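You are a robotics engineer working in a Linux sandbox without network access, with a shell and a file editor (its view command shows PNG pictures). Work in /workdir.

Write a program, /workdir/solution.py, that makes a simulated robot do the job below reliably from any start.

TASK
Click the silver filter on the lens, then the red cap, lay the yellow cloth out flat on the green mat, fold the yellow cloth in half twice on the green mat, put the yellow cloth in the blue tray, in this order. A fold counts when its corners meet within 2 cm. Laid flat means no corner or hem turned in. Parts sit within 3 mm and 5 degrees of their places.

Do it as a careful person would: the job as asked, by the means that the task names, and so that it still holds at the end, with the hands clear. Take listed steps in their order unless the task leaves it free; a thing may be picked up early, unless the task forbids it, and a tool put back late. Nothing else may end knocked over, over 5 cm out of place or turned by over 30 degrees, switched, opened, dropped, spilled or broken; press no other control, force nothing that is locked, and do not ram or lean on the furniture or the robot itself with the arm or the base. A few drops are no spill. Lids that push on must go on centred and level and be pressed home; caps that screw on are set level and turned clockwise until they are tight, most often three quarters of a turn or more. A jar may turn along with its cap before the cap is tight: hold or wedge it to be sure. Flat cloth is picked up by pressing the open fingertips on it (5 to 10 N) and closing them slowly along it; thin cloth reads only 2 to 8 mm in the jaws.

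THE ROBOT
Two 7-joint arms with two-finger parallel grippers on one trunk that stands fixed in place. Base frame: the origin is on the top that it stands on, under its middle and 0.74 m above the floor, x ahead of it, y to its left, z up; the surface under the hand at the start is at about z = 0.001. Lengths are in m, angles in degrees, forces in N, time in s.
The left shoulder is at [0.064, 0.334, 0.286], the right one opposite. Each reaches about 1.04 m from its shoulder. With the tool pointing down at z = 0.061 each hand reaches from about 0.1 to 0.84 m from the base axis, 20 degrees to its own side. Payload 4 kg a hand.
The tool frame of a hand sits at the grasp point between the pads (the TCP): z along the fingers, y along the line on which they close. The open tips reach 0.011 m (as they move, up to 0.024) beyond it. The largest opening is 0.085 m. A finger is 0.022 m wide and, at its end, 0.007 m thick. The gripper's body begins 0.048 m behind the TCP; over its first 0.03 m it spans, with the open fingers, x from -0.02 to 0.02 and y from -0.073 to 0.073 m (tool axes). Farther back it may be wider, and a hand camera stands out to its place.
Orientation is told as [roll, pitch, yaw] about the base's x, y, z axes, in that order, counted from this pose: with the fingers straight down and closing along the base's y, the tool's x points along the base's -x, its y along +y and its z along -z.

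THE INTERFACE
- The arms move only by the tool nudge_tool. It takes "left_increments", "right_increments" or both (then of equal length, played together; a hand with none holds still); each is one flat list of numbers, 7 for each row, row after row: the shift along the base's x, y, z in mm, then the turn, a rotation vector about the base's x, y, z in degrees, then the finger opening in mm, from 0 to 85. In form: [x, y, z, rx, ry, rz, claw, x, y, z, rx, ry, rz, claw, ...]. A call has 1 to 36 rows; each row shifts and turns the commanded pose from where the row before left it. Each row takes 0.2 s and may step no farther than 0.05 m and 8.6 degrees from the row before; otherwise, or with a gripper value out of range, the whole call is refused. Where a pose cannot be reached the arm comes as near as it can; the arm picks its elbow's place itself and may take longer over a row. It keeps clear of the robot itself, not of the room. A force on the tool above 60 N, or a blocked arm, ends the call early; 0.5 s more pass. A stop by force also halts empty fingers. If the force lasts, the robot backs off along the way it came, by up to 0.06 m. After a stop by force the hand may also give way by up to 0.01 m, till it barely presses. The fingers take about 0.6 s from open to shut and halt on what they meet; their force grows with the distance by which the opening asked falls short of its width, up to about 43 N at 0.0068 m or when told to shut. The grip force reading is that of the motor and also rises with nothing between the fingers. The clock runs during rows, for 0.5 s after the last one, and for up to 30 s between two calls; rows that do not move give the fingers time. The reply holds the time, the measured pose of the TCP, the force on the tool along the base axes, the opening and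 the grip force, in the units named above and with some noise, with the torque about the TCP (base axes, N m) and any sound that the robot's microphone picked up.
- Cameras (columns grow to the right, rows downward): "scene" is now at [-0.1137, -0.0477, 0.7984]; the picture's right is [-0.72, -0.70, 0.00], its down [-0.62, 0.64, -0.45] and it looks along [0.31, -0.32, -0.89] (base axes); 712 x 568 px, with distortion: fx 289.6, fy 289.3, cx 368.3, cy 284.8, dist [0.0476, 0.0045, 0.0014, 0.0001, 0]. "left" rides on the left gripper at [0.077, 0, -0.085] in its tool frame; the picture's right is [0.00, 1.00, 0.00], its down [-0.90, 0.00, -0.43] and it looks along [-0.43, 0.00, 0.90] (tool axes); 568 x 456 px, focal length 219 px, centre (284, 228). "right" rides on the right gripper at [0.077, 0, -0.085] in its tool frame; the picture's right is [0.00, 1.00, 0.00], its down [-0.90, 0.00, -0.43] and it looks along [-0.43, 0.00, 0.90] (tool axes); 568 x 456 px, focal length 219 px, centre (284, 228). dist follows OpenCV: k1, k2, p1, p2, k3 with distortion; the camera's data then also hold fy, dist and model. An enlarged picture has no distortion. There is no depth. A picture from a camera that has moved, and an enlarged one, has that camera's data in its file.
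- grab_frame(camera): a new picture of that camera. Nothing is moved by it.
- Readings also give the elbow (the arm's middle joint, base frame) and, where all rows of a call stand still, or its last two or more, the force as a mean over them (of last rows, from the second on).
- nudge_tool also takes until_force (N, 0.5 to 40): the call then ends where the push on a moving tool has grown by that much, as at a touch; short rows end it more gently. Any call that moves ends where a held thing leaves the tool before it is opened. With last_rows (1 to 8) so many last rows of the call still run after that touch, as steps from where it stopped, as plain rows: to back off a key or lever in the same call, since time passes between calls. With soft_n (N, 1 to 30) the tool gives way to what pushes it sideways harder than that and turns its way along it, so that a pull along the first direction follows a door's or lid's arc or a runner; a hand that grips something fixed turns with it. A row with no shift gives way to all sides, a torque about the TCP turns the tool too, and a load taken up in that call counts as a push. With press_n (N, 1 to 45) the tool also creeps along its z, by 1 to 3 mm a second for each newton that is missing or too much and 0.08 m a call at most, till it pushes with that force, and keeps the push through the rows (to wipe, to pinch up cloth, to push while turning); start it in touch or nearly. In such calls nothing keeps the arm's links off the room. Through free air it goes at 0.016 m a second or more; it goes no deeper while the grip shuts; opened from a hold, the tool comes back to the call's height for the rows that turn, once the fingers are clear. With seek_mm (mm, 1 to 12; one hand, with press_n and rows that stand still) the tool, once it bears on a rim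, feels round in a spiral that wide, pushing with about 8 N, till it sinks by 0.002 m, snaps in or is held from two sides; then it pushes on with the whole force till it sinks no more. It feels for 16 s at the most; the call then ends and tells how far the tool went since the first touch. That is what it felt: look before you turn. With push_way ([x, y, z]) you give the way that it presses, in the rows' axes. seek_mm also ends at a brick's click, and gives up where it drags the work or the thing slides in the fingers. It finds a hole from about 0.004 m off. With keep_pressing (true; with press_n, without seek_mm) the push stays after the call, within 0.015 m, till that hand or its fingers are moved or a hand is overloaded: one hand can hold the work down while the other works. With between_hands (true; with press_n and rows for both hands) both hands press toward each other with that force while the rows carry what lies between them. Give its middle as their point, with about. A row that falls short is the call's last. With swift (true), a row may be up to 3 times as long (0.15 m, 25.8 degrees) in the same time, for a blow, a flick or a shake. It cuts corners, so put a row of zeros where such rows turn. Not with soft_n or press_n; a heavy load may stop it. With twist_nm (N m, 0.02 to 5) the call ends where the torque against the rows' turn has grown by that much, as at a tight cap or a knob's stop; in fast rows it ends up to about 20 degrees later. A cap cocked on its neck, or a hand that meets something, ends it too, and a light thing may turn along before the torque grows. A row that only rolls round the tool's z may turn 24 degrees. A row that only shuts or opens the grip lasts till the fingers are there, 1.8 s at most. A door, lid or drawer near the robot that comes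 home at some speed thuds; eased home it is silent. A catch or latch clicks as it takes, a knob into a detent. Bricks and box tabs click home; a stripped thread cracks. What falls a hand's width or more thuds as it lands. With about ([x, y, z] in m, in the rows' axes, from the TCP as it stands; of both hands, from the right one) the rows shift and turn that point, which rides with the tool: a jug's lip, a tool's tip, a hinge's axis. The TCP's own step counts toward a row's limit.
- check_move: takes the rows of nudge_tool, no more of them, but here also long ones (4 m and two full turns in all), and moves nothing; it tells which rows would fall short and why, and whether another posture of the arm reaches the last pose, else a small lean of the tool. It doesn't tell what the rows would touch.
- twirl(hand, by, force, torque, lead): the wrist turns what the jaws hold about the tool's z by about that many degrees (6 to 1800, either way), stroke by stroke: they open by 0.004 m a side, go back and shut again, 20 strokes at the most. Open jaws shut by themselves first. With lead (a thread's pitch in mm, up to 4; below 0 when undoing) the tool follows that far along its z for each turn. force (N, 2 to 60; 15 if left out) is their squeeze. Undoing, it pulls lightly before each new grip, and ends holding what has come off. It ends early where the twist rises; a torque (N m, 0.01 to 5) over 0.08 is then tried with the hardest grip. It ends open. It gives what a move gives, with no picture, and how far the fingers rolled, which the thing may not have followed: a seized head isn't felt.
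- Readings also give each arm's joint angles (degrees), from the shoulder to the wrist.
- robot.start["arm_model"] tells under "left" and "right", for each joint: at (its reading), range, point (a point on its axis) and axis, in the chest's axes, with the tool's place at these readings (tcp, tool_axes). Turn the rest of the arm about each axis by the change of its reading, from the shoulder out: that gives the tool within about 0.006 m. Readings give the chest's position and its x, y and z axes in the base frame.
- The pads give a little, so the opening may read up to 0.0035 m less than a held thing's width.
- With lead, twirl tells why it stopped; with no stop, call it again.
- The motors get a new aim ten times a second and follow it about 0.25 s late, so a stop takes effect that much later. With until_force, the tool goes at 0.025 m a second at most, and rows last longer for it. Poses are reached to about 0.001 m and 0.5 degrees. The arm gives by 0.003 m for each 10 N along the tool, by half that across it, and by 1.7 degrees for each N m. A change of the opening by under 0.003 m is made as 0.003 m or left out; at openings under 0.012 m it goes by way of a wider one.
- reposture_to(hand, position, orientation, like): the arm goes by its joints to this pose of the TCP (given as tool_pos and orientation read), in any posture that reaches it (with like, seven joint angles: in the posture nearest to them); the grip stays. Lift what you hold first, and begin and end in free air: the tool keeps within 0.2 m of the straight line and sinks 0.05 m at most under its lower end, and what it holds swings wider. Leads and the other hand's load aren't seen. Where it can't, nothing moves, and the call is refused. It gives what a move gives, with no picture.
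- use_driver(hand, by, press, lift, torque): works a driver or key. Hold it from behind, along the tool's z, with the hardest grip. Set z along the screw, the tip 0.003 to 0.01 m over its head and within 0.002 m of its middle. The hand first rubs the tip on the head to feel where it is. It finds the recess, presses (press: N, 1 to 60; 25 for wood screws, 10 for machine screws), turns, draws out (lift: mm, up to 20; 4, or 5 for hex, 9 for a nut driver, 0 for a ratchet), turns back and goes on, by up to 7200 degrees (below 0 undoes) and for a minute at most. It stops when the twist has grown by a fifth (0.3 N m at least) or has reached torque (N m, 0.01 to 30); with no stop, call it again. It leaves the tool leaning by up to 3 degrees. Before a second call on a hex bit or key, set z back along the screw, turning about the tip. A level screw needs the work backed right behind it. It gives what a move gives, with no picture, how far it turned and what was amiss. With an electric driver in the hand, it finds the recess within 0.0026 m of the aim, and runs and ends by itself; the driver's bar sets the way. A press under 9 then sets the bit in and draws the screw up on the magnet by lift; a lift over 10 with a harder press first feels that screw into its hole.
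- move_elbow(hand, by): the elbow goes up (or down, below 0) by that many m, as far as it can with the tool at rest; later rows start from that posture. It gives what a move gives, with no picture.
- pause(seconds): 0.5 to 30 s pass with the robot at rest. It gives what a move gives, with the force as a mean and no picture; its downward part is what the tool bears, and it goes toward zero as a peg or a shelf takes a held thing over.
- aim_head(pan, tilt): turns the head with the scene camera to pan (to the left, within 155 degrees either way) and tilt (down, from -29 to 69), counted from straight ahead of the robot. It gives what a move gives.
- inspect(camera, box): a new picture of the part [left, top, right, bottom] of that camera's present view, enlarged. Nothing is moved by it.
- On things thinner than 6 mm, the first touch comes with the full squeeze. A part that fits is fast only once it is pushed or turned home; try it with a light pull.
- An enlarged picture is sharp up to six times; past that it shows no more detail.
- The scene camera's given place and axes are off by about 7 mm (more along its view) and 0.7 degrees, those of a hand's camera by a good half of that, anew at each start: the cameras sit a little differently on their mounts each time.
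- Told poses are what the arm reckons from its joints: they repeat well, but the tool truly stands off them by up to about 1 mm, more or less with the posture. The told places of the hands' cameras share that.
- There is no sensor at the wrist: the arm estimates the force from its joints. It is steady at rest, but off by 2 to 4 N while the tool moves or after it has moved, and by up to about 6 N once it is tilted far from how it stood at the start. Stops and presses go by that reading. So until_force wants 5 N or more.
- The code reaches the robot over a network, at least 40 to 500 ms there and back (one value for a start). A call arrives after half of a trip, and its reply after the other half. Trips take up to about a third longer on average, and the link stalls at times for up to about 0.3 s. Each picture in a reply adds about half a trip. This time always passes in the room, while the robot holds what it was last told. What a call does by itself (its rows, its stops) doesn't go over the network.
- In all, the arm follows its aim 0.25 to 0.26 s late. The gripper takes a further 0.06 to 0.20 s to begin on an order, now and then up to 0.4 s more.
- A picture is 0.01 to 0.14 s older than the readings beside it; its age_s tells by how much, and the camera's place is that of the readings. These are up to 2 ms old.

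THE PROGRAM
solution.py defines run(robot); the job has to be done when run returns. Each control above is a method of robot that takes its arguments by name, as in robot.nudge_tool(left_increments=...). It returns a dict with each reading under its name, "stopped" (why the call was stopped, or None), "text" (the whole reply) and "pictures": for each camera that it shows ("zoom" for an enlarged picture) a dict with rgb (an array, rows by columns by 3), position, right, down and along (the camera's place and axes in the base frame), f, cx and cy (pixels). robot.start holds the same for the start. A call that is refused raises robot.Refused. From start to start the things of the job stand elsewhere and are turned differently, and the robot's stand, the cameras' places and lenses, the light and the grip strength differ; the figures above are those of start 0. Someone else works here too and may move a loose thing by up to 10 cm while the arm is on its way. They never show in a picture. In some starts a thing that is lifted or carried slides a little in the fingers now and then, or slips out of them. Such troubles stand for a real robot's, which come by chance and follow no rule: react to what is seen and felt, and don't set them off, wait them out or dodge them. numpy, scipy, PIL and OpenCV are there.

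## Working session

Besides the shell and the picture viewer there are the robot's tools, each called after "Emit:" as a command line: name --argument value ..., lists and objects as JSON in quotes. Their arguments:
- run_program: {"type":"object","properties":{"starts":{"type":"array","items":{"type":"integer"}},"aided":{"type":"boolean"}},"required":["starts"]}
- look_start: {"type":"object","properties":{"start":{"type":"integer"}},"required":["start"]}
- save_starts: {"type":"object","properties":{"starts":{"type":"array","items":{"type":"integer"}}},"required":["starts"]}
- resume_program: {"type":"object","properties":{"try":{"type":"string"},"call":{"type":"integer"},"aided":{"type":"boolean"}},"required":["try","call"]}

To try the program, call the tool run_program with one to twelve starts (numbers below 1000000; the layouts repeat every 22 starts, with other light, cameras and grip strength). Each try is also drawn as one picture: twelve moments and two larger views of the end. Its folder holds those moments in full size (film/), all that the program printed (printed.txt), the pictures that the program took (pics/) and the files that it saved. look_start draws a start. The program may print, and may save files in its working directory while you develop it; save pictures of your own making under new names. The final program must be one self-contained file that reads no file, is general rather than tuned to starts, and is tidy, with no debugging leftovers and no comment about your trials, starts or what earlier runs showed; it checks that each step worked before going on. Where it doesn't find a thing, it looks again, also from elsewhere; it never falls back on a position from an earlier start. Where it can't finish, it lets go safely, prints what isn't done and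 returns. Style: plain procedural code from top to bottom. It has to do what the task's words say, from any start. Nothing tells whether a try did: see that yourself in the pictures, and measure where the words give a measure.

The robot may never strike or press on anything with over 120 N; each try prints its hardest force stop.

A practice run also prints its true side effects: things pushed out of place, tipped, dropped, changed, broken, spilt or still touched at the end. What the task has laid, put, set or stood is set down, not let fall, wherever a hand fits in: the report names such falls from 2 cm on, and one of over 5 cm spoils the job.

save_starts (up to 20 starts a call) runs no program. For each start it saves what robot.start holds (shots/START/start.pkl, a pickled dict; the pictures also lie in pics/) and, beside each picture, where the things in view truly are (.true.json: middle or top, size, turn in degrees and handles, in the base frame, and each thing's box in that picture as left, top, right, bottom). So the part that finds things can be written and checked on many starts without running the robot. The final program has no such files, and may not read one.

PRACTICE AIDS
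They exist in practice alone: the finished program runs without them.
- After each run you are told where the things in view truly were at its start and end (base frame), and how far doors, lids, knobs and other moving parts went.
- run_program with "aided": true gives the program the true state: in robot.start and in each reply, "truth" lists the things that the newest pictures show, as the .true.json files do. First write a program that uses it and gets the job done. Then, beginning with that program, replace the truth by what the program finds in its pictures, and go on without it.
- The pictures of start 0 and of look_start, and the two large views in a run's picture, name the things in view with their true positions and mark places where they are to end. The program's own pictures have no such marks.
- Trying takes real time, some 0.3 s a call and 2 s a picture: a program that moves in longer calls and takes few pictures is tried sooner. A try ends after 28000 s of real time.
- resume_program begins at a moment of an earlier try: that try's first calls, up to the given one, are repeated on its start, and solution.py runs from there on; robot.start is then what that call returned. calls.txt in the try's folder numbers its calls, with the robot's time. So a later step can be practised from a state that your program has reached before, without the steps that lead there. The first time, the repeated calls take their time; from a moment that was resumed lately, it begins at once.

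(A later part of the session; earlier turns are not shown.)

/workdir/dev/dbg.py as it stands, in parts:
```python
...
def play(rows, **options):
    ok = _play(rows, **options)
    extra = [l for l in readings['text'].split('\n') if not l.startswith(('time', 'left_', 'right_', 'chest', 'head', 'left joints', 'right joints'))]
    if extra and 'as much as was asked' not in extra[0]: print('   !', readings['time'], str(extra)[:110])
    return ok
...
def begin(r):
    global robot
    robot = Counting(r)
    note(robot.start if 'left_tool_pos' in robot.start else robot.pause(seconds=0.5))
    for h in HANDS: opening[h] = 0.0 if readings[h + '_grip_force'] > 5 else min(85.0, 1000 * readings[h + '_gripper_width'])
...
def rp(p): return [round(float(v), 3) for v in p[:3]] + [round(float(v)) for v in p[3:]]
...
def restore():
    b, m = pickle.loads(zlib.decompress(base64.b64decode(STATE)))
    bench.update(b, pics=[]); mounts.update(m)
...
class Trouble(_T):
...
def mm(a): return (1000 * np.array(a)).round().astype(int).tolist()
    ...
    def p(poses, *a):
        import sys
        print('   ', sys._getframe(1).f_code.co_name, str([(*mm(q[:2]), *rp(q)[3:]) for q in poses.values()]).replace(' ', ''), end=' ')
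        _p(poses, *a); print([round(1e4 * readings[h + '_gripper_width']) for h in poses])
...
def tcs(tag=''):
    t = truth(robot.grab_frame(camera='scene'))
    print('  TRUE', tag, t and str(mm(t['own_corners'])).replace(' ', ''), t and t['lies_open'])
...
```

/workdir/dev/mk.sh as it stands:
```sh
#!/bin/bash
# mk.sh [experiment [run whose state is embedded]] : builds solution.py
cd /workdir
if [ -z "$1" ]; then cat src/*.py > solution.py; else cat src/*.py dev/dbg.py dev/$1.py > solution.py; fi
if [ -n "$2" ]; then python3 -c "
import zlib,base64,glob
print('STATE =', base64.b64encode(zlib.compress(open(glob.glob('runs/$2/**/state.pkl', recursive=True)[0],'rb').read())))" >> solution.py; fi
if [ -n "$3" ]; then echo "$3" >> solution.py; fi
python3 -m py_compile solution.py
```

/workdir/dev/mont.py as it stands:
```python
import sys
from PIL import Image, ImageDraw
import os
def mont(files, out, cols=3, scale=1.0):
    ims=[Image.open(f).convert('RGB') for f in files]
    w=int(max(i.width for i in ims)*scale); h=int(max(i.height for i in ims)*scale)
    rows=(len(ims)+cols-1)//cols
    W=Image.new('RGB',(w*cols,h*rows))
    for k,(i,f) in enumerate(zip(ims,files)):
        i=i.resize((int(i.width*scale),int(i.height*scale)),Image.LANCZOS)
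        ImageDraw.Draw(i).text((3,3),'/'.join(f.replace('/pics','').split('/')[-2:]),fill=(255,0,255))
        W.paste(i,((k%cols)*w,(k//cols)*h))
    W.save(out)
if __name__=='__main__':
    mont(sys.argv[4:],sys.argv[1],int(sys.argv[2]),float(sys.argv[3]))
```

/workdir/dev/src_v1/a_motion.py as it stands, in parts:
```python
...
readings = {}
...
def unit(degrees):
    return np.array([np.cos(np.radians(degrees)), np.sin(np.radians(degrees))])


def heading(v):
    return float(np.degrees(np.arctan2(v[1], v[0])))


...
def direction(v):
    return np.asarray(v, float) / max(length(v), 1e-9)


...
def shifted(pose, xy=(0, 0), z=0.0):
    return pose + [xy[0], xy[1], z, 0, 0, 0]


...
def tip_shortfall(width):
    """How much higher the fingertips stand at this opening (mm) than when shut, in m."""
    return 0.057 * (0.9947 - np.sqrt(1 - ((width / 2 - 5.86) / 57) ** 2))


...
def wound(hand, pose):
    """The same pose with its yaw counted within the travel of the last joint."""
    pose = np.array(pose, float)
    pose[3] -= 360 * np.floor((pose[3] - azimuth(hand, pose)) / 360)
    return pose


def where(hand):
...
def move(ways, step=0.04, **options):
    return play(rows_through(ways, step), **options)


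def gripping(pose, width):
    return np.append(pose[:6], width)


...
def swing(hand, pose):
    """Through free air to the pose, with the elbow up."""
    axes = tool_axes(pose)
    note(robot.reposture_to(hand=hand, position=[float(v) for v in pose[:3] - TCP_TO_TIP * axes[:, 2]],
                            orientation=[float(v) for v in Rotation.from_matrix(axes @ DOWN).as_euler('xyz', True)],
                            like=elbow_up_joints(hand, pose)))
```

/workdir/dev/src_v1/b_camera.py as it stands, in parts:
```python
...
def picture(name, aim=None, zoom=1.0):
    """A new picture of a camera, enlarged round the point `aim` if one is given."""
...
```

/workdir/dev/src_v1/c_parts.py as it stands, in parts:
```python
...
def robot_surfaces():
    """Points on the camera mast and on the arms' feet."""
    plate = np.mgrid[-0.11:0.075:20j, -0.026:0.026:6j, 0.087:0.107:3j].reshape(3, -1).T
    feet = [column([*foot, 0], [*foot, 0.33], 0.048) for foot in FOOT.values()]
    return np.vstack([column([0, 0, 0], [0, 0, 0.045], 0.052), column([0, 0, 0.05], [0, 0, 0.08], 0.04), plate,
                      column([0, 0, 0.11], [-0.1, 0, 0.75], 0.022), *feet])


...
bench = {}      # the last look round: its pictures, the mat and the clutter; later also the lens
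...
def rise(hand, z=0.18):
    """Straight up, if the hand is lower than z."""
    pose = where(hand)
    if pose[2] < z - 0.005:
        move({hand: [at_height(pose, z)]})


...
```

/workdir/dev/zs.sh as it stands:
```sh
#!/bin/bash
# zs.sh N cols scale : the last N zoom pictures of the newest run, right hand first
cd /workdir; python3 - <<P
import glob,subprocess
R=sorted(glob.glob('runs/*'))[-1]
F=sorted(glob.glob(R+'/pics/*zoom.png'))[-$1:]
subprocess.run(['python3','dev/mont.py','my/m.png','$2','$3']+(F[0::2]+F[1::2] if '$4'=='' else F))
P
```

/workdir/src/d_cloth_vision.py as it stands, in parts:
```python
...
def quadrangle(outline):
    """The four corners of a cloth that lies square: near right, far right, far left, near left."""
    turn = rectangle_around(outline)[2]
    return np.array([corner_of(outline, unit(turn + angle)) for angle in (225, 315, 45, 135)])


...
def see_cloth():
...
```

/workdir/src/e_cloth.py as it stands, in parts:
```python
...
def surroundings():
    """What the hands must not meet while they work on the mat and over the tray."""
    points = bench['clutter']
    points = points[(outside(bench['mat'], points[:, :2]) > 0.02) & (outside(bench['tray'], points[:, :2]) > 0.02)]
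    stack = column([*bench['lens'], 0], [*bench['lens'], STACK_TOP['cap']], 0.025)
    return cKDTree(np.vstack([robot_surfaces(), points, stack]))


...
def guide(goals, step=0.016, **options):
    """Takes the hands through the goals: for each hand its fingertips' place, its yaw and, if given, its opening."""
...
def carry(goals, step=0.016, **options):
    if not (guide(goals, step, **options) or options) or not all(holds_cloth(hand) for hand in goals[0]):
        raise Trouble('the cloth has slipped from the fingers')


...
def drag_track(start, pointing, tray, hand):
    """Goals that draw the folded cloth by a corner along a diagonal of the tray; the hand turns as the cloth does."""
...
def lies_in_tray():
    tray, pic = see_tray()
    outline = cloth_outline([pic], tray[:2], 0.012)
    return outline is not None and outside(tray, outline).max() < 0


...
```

View /workdir/my/m.png

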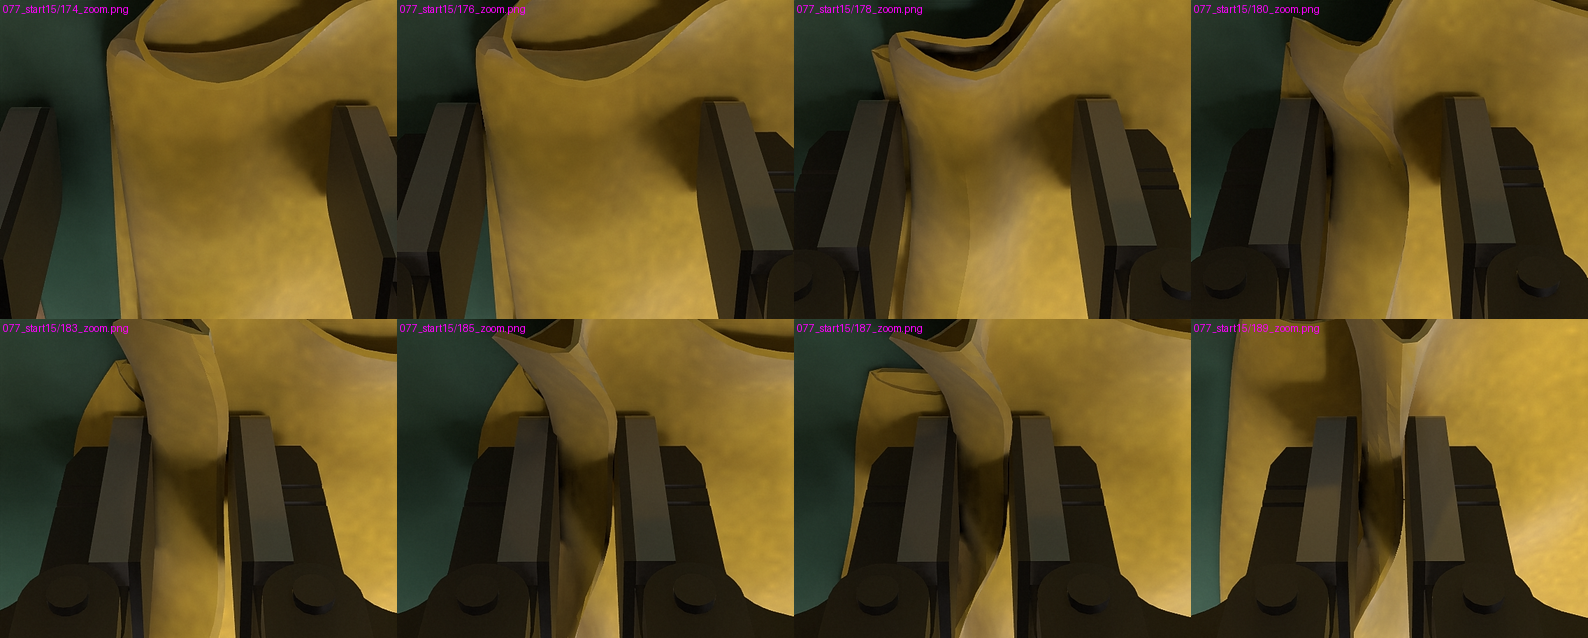

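```bash
cd /workdir && cat > dev/q19.py <<'E'
def grasp(h, O, k, depth, w0, force, lean=0):
    Q = quadrangle(O); corner = Q[k]
    inward = direction(direction(Q[k - 1] - corner) + direction(Q[(k + 1) % 4] - corner))
    yaw = heading(inward)
    def at(w, z=0.0):
        return gripping(wound(h, [*(corner + depth * inward), 0.005 + z - tip_shortfall(w), yaw, *(-lean * inward)]), w)
    print(mm(corner))
    rise(h); swing(h, at(w0, 0.15)[:6])
    move({h: [at(w0, z) for z in (0.03, 0.012, 0.006, 0)]})
    P = dict(press_n=force, push_way=[0, 0, -1])
    move({h: [at(w0)] * 5}, **P)
    def shot(tag):
        picture(h, where(h)[:3] + [0, 0, 0.008], 4); print(tag, readings[h + '_gripper_width'], where(h)[2].round(4), end=' | ')
    z0 = where(h)[2] - at(w0)[2]
    shot('down')
    W = [*np.linspace(w0, 12, 9)[1:]]
    for ws in [W[0:2], W[2:4], W[4:6], W[6:8], [0]]:
        move({h: [at(w, z0) for w in ws]}, **P); shot(round(ws[-1]))
    for dz in (0.006, 0.025):
        move({h: [shifted(where(h), z=dz)]}, 0.012); shot('up')
    tcs()
def run(r):
    begin(r); restore()
    O = see_cloth()
    grasp('right', O, *ARGS)
E
dev/mk.sh q19 076_start15 "ARGS=(0,0.024,85,9,3)"
```

```text
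(no output)
```

Emit:
resume_program --try "runs/076_start15" --call 131 --aided true

```text
start 15: the program ran to its end; ended at 433 s after 24 calls; force stops 0; side effects: lens cloth is still touched; picture: runs/078_start15/film.png
truly, at the start (base frame, m): zoom lens middle [0.247, -0.045, 0.034], turned 142.0 degrees; silver filter middle [0.051, 0.086, 0.011], turned 100.0 degrees; red cap middle [0.146, 0.046, 0.007], turned -160.0 degrees; yellow cloth middle [0.268, -0.36, 0.012], its own corners [[0.114, -0.404, 0.015], [0.227, -0.571, 0.003], [0.367, -0.287, 0.003], [0.376, -0.183, 0.011]], 43% lying open; green mat top [0.228, -0.33, 0.002], turned 90.0 degrees; lens tray top [0.156, -0.736, 0.004], turned -89.0 degrees; white stock carton middle [0.558, -0.5, 0.038], turned -84.0 degrees; white stock carton middle [0.57, -0.578, 0.038], turned -93.0 degrees; white stock carton middle [0.563, -0.14, 0.03], turned -86.0 degrees; white stock carton middle [0.558, -0.656, 0.038], turned -88.0 degrees; dust blower middle [0.568, -0.27, 0.063], turned 90.0 degrees; dusting brush middle [0.548, -0.381, 0.004], turned -65.0 degrees; white stock carton middle [0.57, -0.734, 0.038], turned -99.0 degrees
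truly, at the end (base frame, m): zoom lens middle [0.247, -0.045, 0.034], turned 142.0 degrees; silver filter middle [0.051, 0.086, 0.011], turned 100.0 degrees; red cap middle [0.146, 0.046, 0.007], turned -160.0 degrees; yellow cloth middle [0.378, -0.281, 0.016], its own corners [[0.292, -0.35, 0.039], [0.294, -0.346, 0.033], [0.291, -0.351, 0.051], [0.307, -0.338, 0.061]], 22% lying open; green mat top [0.228, -0.33, 0.002], turned 90.0 degrees; lens tray top [0.156, -0.736, 0.004], turned -89.0 degrees; dusting brush middle [0.548, -0.381, 0.004], turned -65.0 degrees; dust blower middle [0.568, -0.27, 0.063], turned 90.0 degrees; white stock carton middle [0.558, -0.5, 0.038], turned -84.0 degrees; white stock carton middle [0.563, -0.14, 0.03], turned -86.0 degrees; wiring chart middle [0.517, 0.415, 0.133], turned -90.0 degrees; white stock carton middle [0.57, -0.578, 0.038], turned -93.0 degrees; blue patch plug middle [0.138, 0.195, 0.008], turned -25.0 degrees; white stock carton middle [0.558, -0.656, 0.038], turned -88.0 degrees; green patch plug middle [0.103, 0.22, 0.008], turned -25.0 degrees; blue tray middle [0.156, -0.736, 0.014], turned -89.0 degrees
[285, -354]
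down 0.0855 -0.0109 | 67 0.0672 -0.0043 | 48 0.0489 -0.0006 | 30 0.0304 0.002 | 12 0.0116 0.0029 | 0 0.0041 0.0027 | up 0.0041 0.0041 | up 0.0041 0.0292 |   TRUE  [[292,-350,39],[294,-346,33],[291,-351,51],[307,-338,61]] 0.22
```

```bash
cd /workdir && dev/zs.sh 8 4 0.7 x
```

```text
(no output)
```

View /workdir/my/m.png

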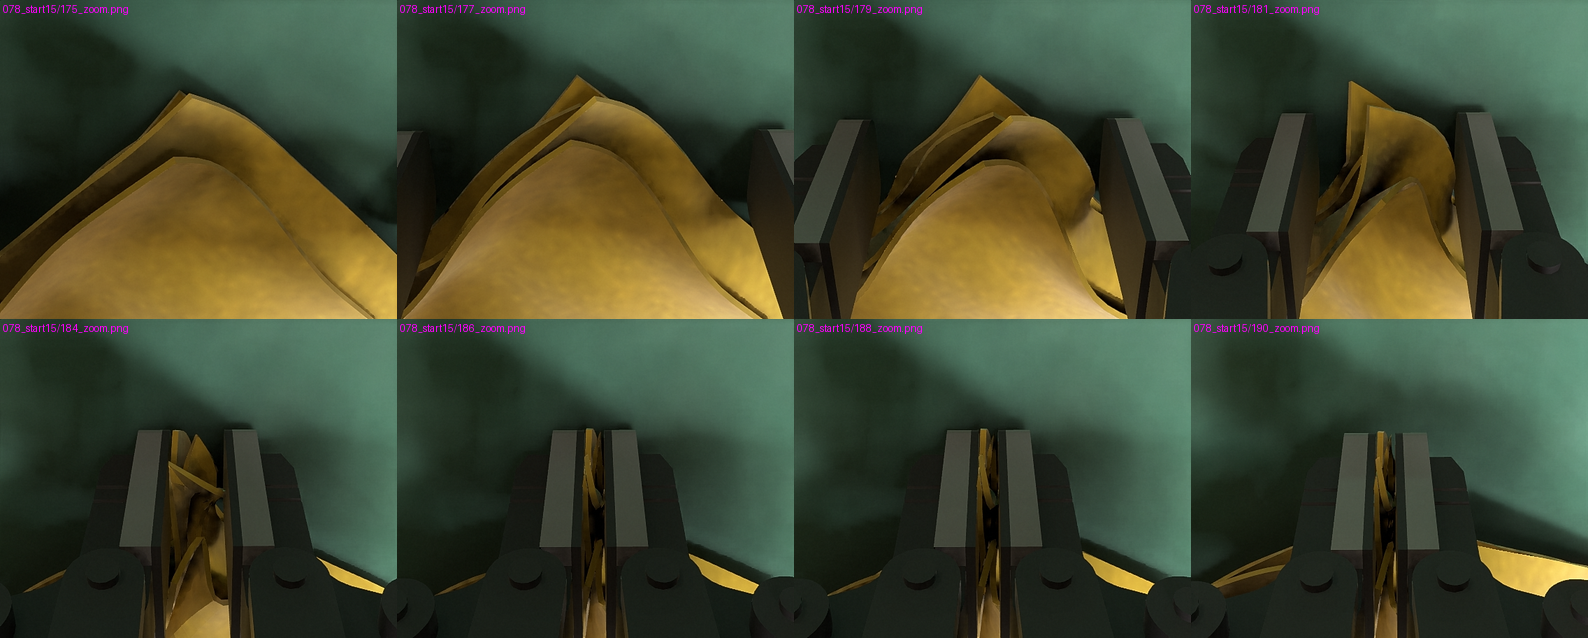

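```bash
cd /workdir && cat > dev/q20.py <<'E'
def run(r):
    begin(r); restore(); h = 'right'
    tray = bench['tray']; p = where(h); yaw = p[3]; print(rp(p), tray)
    goals = drag_track(p[:2], -unit(yaw), tray, h)
    carry([{h: [*g[h][:3], yaw + g[h][3]]} for g in goals], 0.02)
    def shot():
        picture(h, where(h)[:3] + [0, 0, 0.008], 3); print(rp(where(h)), end=''); tcs()
    shot()
    end = where(h); out = -unit(end[3])
    for steps in STEPS_:
        guide([{h: [*(end[:2] + a / 1000 * out), 0.004 + z / 1000, end[3], w]} for a, z, w in steps], 0.009); shot()
    print(lies_in_tray())
E
dev/mk.sh q20 076_start15 "STEPS_=[[(0,6,12),(0,4,30),(0,2,50)],[(0,40,50)],[(-35,40,0),(-35,10,0),(0,9,0)],[(12,6,0),(16,3,0)],[(16,40,0)]]"
```

```text
(no output)
```

Emit:
resume_program --try "runs/078_start15" --call 155 --aided true

```text
start 15: the program ran to its end; ended at 462 s after 22 calls; force stops 1, the hardest at 69 N; side effects: none; picture: runs/079_start15/film.png
truly, at the start (base frame, m): zoom lens middle [0.247, -0.045, 0.034], turned 142.0 degrees; silver filter middle [0.051, 0.086, 0.011], turned 100.0 degrees; red cap middle [0.146, 0.046, 0.007], turned -160.0 degrees; yellow cloth middle [0.268, -0.36, 0.012], its own corners [[0.114, -0.404, 0.015], [0.227, -0.571, 0.003], [0.367, -0.287, 0.003], [0.376, -0.183, 0.011]], 43% lying open; green mat top [0.228, -0.33, 0.002], turned 90.0 degrees; lens tray top [0.156, -0.736, 0.004], turned -89.0 degrees; white stock carton middle [0.558, -0.5, 0.038], turned -84.0 degrees; white stock carton middle [0.57, -0.578, 0.038], turned -93.0 degrees; white stock carton middle [0.563, -0.14, 0.03], turned -86.0 degrees; white stock carton middle [0.558, -0.656, 0.038], turned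 -88.0 degrees; dust blower middle [0.568, -0.27, 0.063], turned 90.0 degrees; dusting brush middle [0.548, -0.381, 0.004], turned -65.0 degrees; white stock carton middle [0.57, -0.734, 0.038], turned -99.0 degrees
truly, at the end (base frame, m): zoom lens middle [0.247, -0.045, 0.034], turned 142.0 degrees; silver filter middle [0.051, 0.086, 0.011], turned 100.0 degrees; red cap middle [0.146, 0.046, 0.007], turned -160.0 degrees; yellow cloth middle [0.116, -0.798, 0.016], its own corners [[0.063, -0.856, 0.005], [0.07, -0.857, 0.01], [-0.004, -0.82, 0.019], [0.0, -0.827, 0.011]], 22% lying open; green mat top [0.228, -0.33, 0.002], turned 90.0 degrees; lens tray top [0.156, -0.736, 0.004], turned -89.0 degrees; blue tray middle [0.156, -0.736, 0.014], turned -89.0 degrees; wiring chart middle [0.517, 0.415, 0.133], turned -90.0 degrees; blue patch plug middle [0.138, 0.195, 0.008], turned -25.0 degrees; green patch plug middle [0.103, 0.22, 0.008], turned -25.0 degrees; white stock carton middle [0.558, -0.656, 0.038], turned -88.0 degrees; white stock carton middle [0.57, -0.578, 0.038], turned -93.0 degrees; white stock carton middle [0.558, -0.5, 0.038], turned -84.0 degrees; yellow patch plug middle [0.068, 0.175, 0.008], turned -25.0 degrees
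[0.303, -0.34, 0.029, 40, -3, -2] [ 0.1557 -0.7473  2.8624  0.2417  0.2413]
[0.087, -0.825, 0.012, 54, 0, -4]  TRUE  [[79,-836,23],[80,-832,17],[78,-837,35],[90,-820,45]] 0.23
[0.087, -0.824, 0.011, 54, 0, -4]  TRUE  [[80,-842,5],[81,-836,18],[79,-843,33],[78,-824,40]] 0.26
[0.089, -0.809, 0.024, 54, 1, 3]  TRUE  [[78,-841,7],[84,-830,34],[78,-828,48],[77,-815,43]] 0.25
[0.092, -0.821, 0.025, 57, -3, -3]  TRUE  [[72,-846,5],[80,-849,10],[85,-832,38],[86,-829,31]] 0.26
   ! 451.7 ['stops so far: 1, the hardest at 69 N', 'stopped in row 3 (right hand): the force on the tool passed its limi
[0.087, -0.823, 0.023, 57, -3, -4]  TRUE  [[64,-856,5],[71,-856,10],[81,-834,36],[82,-831,29]] 0.26
   ! 454.0 ['stops so far: 1, the hardest at 69 N']
[0.085, -0.825, 0.036, 56, 0, -5]  TRUE  [[64,-856,5],[71,-856,9],[77,-836,50],[79,-833,43]] 0.26
   ! 456.2 ['stops so far: 1, the hardest at 69 N']
   ! 459.1 ['stops so far: 1, the hardest at 69 N']
False
```

```bash
cd /workdir && R=runs/079_start15; python3 dev/mont.py my/m.png 4 0.75 $(ls $R/pics/*zoom.png | tail -6) $(ls $R/pics/*right.png | tail -1)
```

```text
(no output)
```

View /workdir/my/m.png

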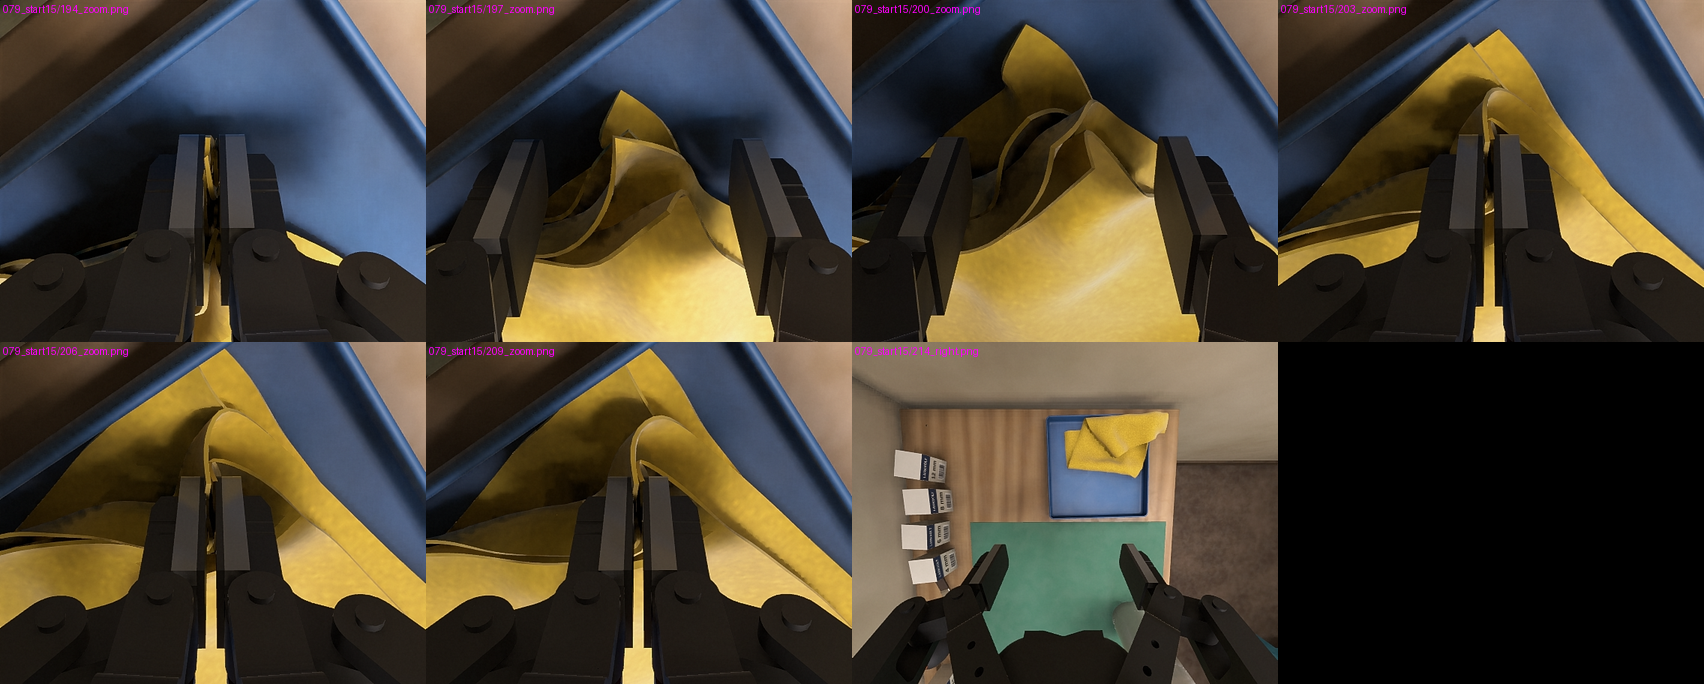

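```bash
cd /workdir && R=runs/079_start15; ls $R/film; tail -22 $R/calls.txt | cut -c1-260; python3 dev/mont.py my/m.png 2 1.0 $(ls $R/pics/*scene.png | tail -4 | head -1) $(ls $R/film/* | tail -3)
```

```text
00_404s.png
01_426s.png
02_433s.png
03_433s.png
04_442s.png
05_444s.png
06_446s.png
07_450s.png
08_452s.png
09_452s.png
10_455s.png
11_462s.png
156 441.3 s nudge_tool
157 441.5 s inspect
158 441.9 s grab_frame
159 443.4 s nudge_tool
160 443.6 s inspect
161 444.0 s grab_frame
162 445.7 s nudge_tool
163 445.9 s inspect
164 446.2 s grab_frame
165 449.6 s nudge_tool
166 449.8 s inspect
167 450.1 s grab_frame
168 451.7 s nudge_tool
169 451.9 s inspect
170 452.3 s grab_frame
171 454.0 s nudge_tool
172 454.2 s inspect
173 454.6 s grab_frame
174 456.2 s nudge_tool
175 459.1 s nudge_tool
176 461.9 s reposture_to
177 462.1 s grab_frame
```

View /workdir/my/m.png

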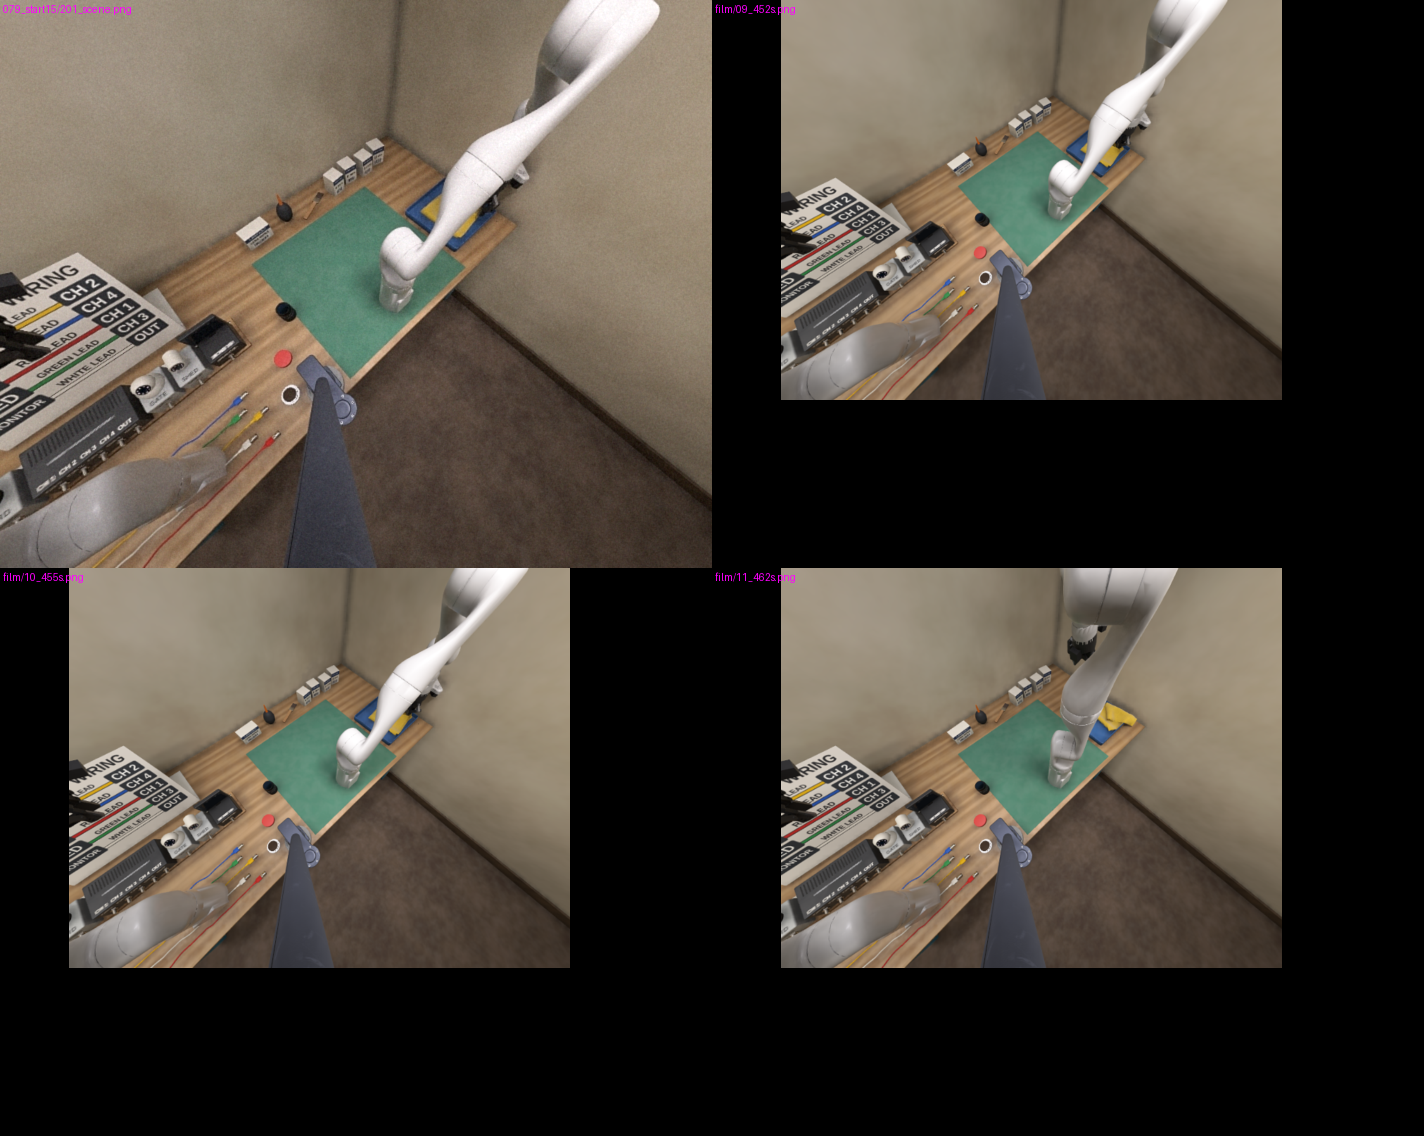

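```bash
cd /workdir && python3 - <<'E'
p='src/e_cloth.py'; s=open(p).read()
s=s.replace('''    return cKDTree(np.vstack([robot_surfaces(), points, stack]))''','''    behind_tray = bench['tray'][1] + np.sign(bench['tray'][1] - bench['mat'][1]) * (bench['tray'][4] / 2 + 0.03)
    wall = np.mgrid[-0.2:0.6:0.015, 0:1, 0:0.6:0.015].reshape(3, -1).T + [0, behind_tray, 0]
    return cKDTree(np.vstack([robot_surfaces(), points, stack, wall]))''')
open(p,'w').write(s)
E
sed -i 's/str(extra)\[:110\]/str([e for e in extra if not e.startswith("stops so")])[:200]/; s/if extra and /if [e for e in extra if not e.startswith("stops so")] and /' dev/dbg.py
dev/mk.sh q20 076_start15 "STEPS_=[[(0,6,12),(0,4,30),(0,2,50)],[(0,50,50)],[(-40,50,50),(-40,50,0),(-40,10,0),(0,9,0)],[(12,6,0),(16,3,0)],[(16,40,0)]]"
```

```text
(no output)
```

Emit:
resume_program --try "runs/078_start15" --call 155 --aided true

```text
start 15: the program ran to its end; ended at 462 s after 22 calls; force stops 0; side effects: none; picture: runs/080_start15/film.png
truly, at the start (base frame, m): zoom lens middle [0.247, -0.045, 0.034], turned 142.0 degrees; silver filter middle [0.051, 0.086, 0.011], turned 100.0 degrees; red cap middle [0.146, 0.046, 0.007], turned -160.0 degrees; yellow cloth middle [0.268, -0.36, 0.012], its own corners [[0.114, -0.404, 0.015], [0.227, -0.571, 0.003], [0.367, -0.287, 0.003], [0.376, -0.183, 0.011]], 43% lying open; green mat top [0.228, -0.33, 0.002], turned 90.0 degrees; lens tray top [0.156, -0.736, 0.004], turned -89.0 degrees; white stock carton middle [0.558, -0.5, 0.038], turned -84.0 degrees; white stock carton middle [0.57, -0.578, 0.038], turned -93.0 degrees; white stock carton middle [0.563, -0.14, 0.03], turned -86.0 degrees; white stock carton middle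 [0.558, -0.656, 0.038], turned -88.0 degrees; dust blower middle [0.568, -0.27, 0.063], turned 90.0 degrees; dusting brush middle [0.548, -0.381, 0.004], turned -65.0 degrees; white stock carton middle [0.57, -0.734, 0.038], turned -99.0 degrees
truly, at the end (base frame, m): zoom lens middle [0.247, -0.045, 0.034], turned 142.0 degrees; silver filter middle [0.051, 0.086, 0.011], turned 100.0 degrees; red cap middle [0.146, 0.046, 0.007], turned -160.0 degrees; yellow cloth middle [0.123, -0.784, 0.015], its own corners [[0.055, -0.857, 0.005], [0.06, -0.857, 0.007], [0.052, -0.858, 0.024], [0.007, -0.866, 0.009]], 26% lying open; green mat top [0.228, -0.33, 0.002], turned 90.0 degrees; lens tray top [0.154, -0.737, 0.004], turned -89.0 degrees; blue tray middle [0.154, -0.737, 0.014], turned -89.0 degrees; wiring chart middle [0.517, 0.415, 0.133], turned -90.0 degrees; blue patch plug middle [0.138, 0.195, 0.008], turned -25.0 degrees; green patch plug middle [0.103, 0.22, 0.008], turned -25.0 degrees; white stock carton middle [0.558, -0.656, 0.038], turned -88.0 degrees; white stock carton middle [0.57, -0.578, 0.038], turned -93.0 degrees; white stock carton middle [0.558, -0.5, 0.038], turned -84.0 degrees; yellow patch plug middle [0.068, 0.175, 0.008], turned -25.0 degrees
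[0.303, -0.34, 0.029, 40, -3, -2] [ 0.1557 -0.7473  2.8624  0.2417  0.2413]
[0.084, -0.828, 0.012, 48, -1, -13]  TRUE  [[75,-836,24],[77,-833,17],[74,-835,36],[87,-818,43]] 0.23
[0.084, -0.828, 0.007, 45, -1, -13]  TRUE  [[75,-845,10],[74,-837,13],[71,-842,27],[75,-825,36]] 0.26
[0.084, -0.828, 0.053, 45, -2, -13]  TRUE  [[75,-846,10],[74,-838,14],[70,-845,23],[76,-828,37]] 0.26
[0.085, -0.827, 0.013, 44, -2, -12]  TRUE  [[63,-853,5],[68,-851,9],[61,-856,15],[59,-843,32]] 0.26
[0.074, -0.839, 0.01, 44, 0, -17]  TRUE  [[57,-858,5],[60,-858,8],[53,-858,21],[50,-849,33]] 0.26
[0.072, -0.84, 0.04, 44, -1, -17]  TRUE  [[56,-858,5],[60,-857,7],[53,-858,25],[49,-849,60]] 0.26
False
```

```bash
cd /workdir && R=runs/080_start15; python3 dev/mont.py my/m.png 4 0.75 $(ls $R/pics/*zoom.png | tail -6) $(ls $R/pics/*right.png | tail -1)
```

```text
(no output)
```

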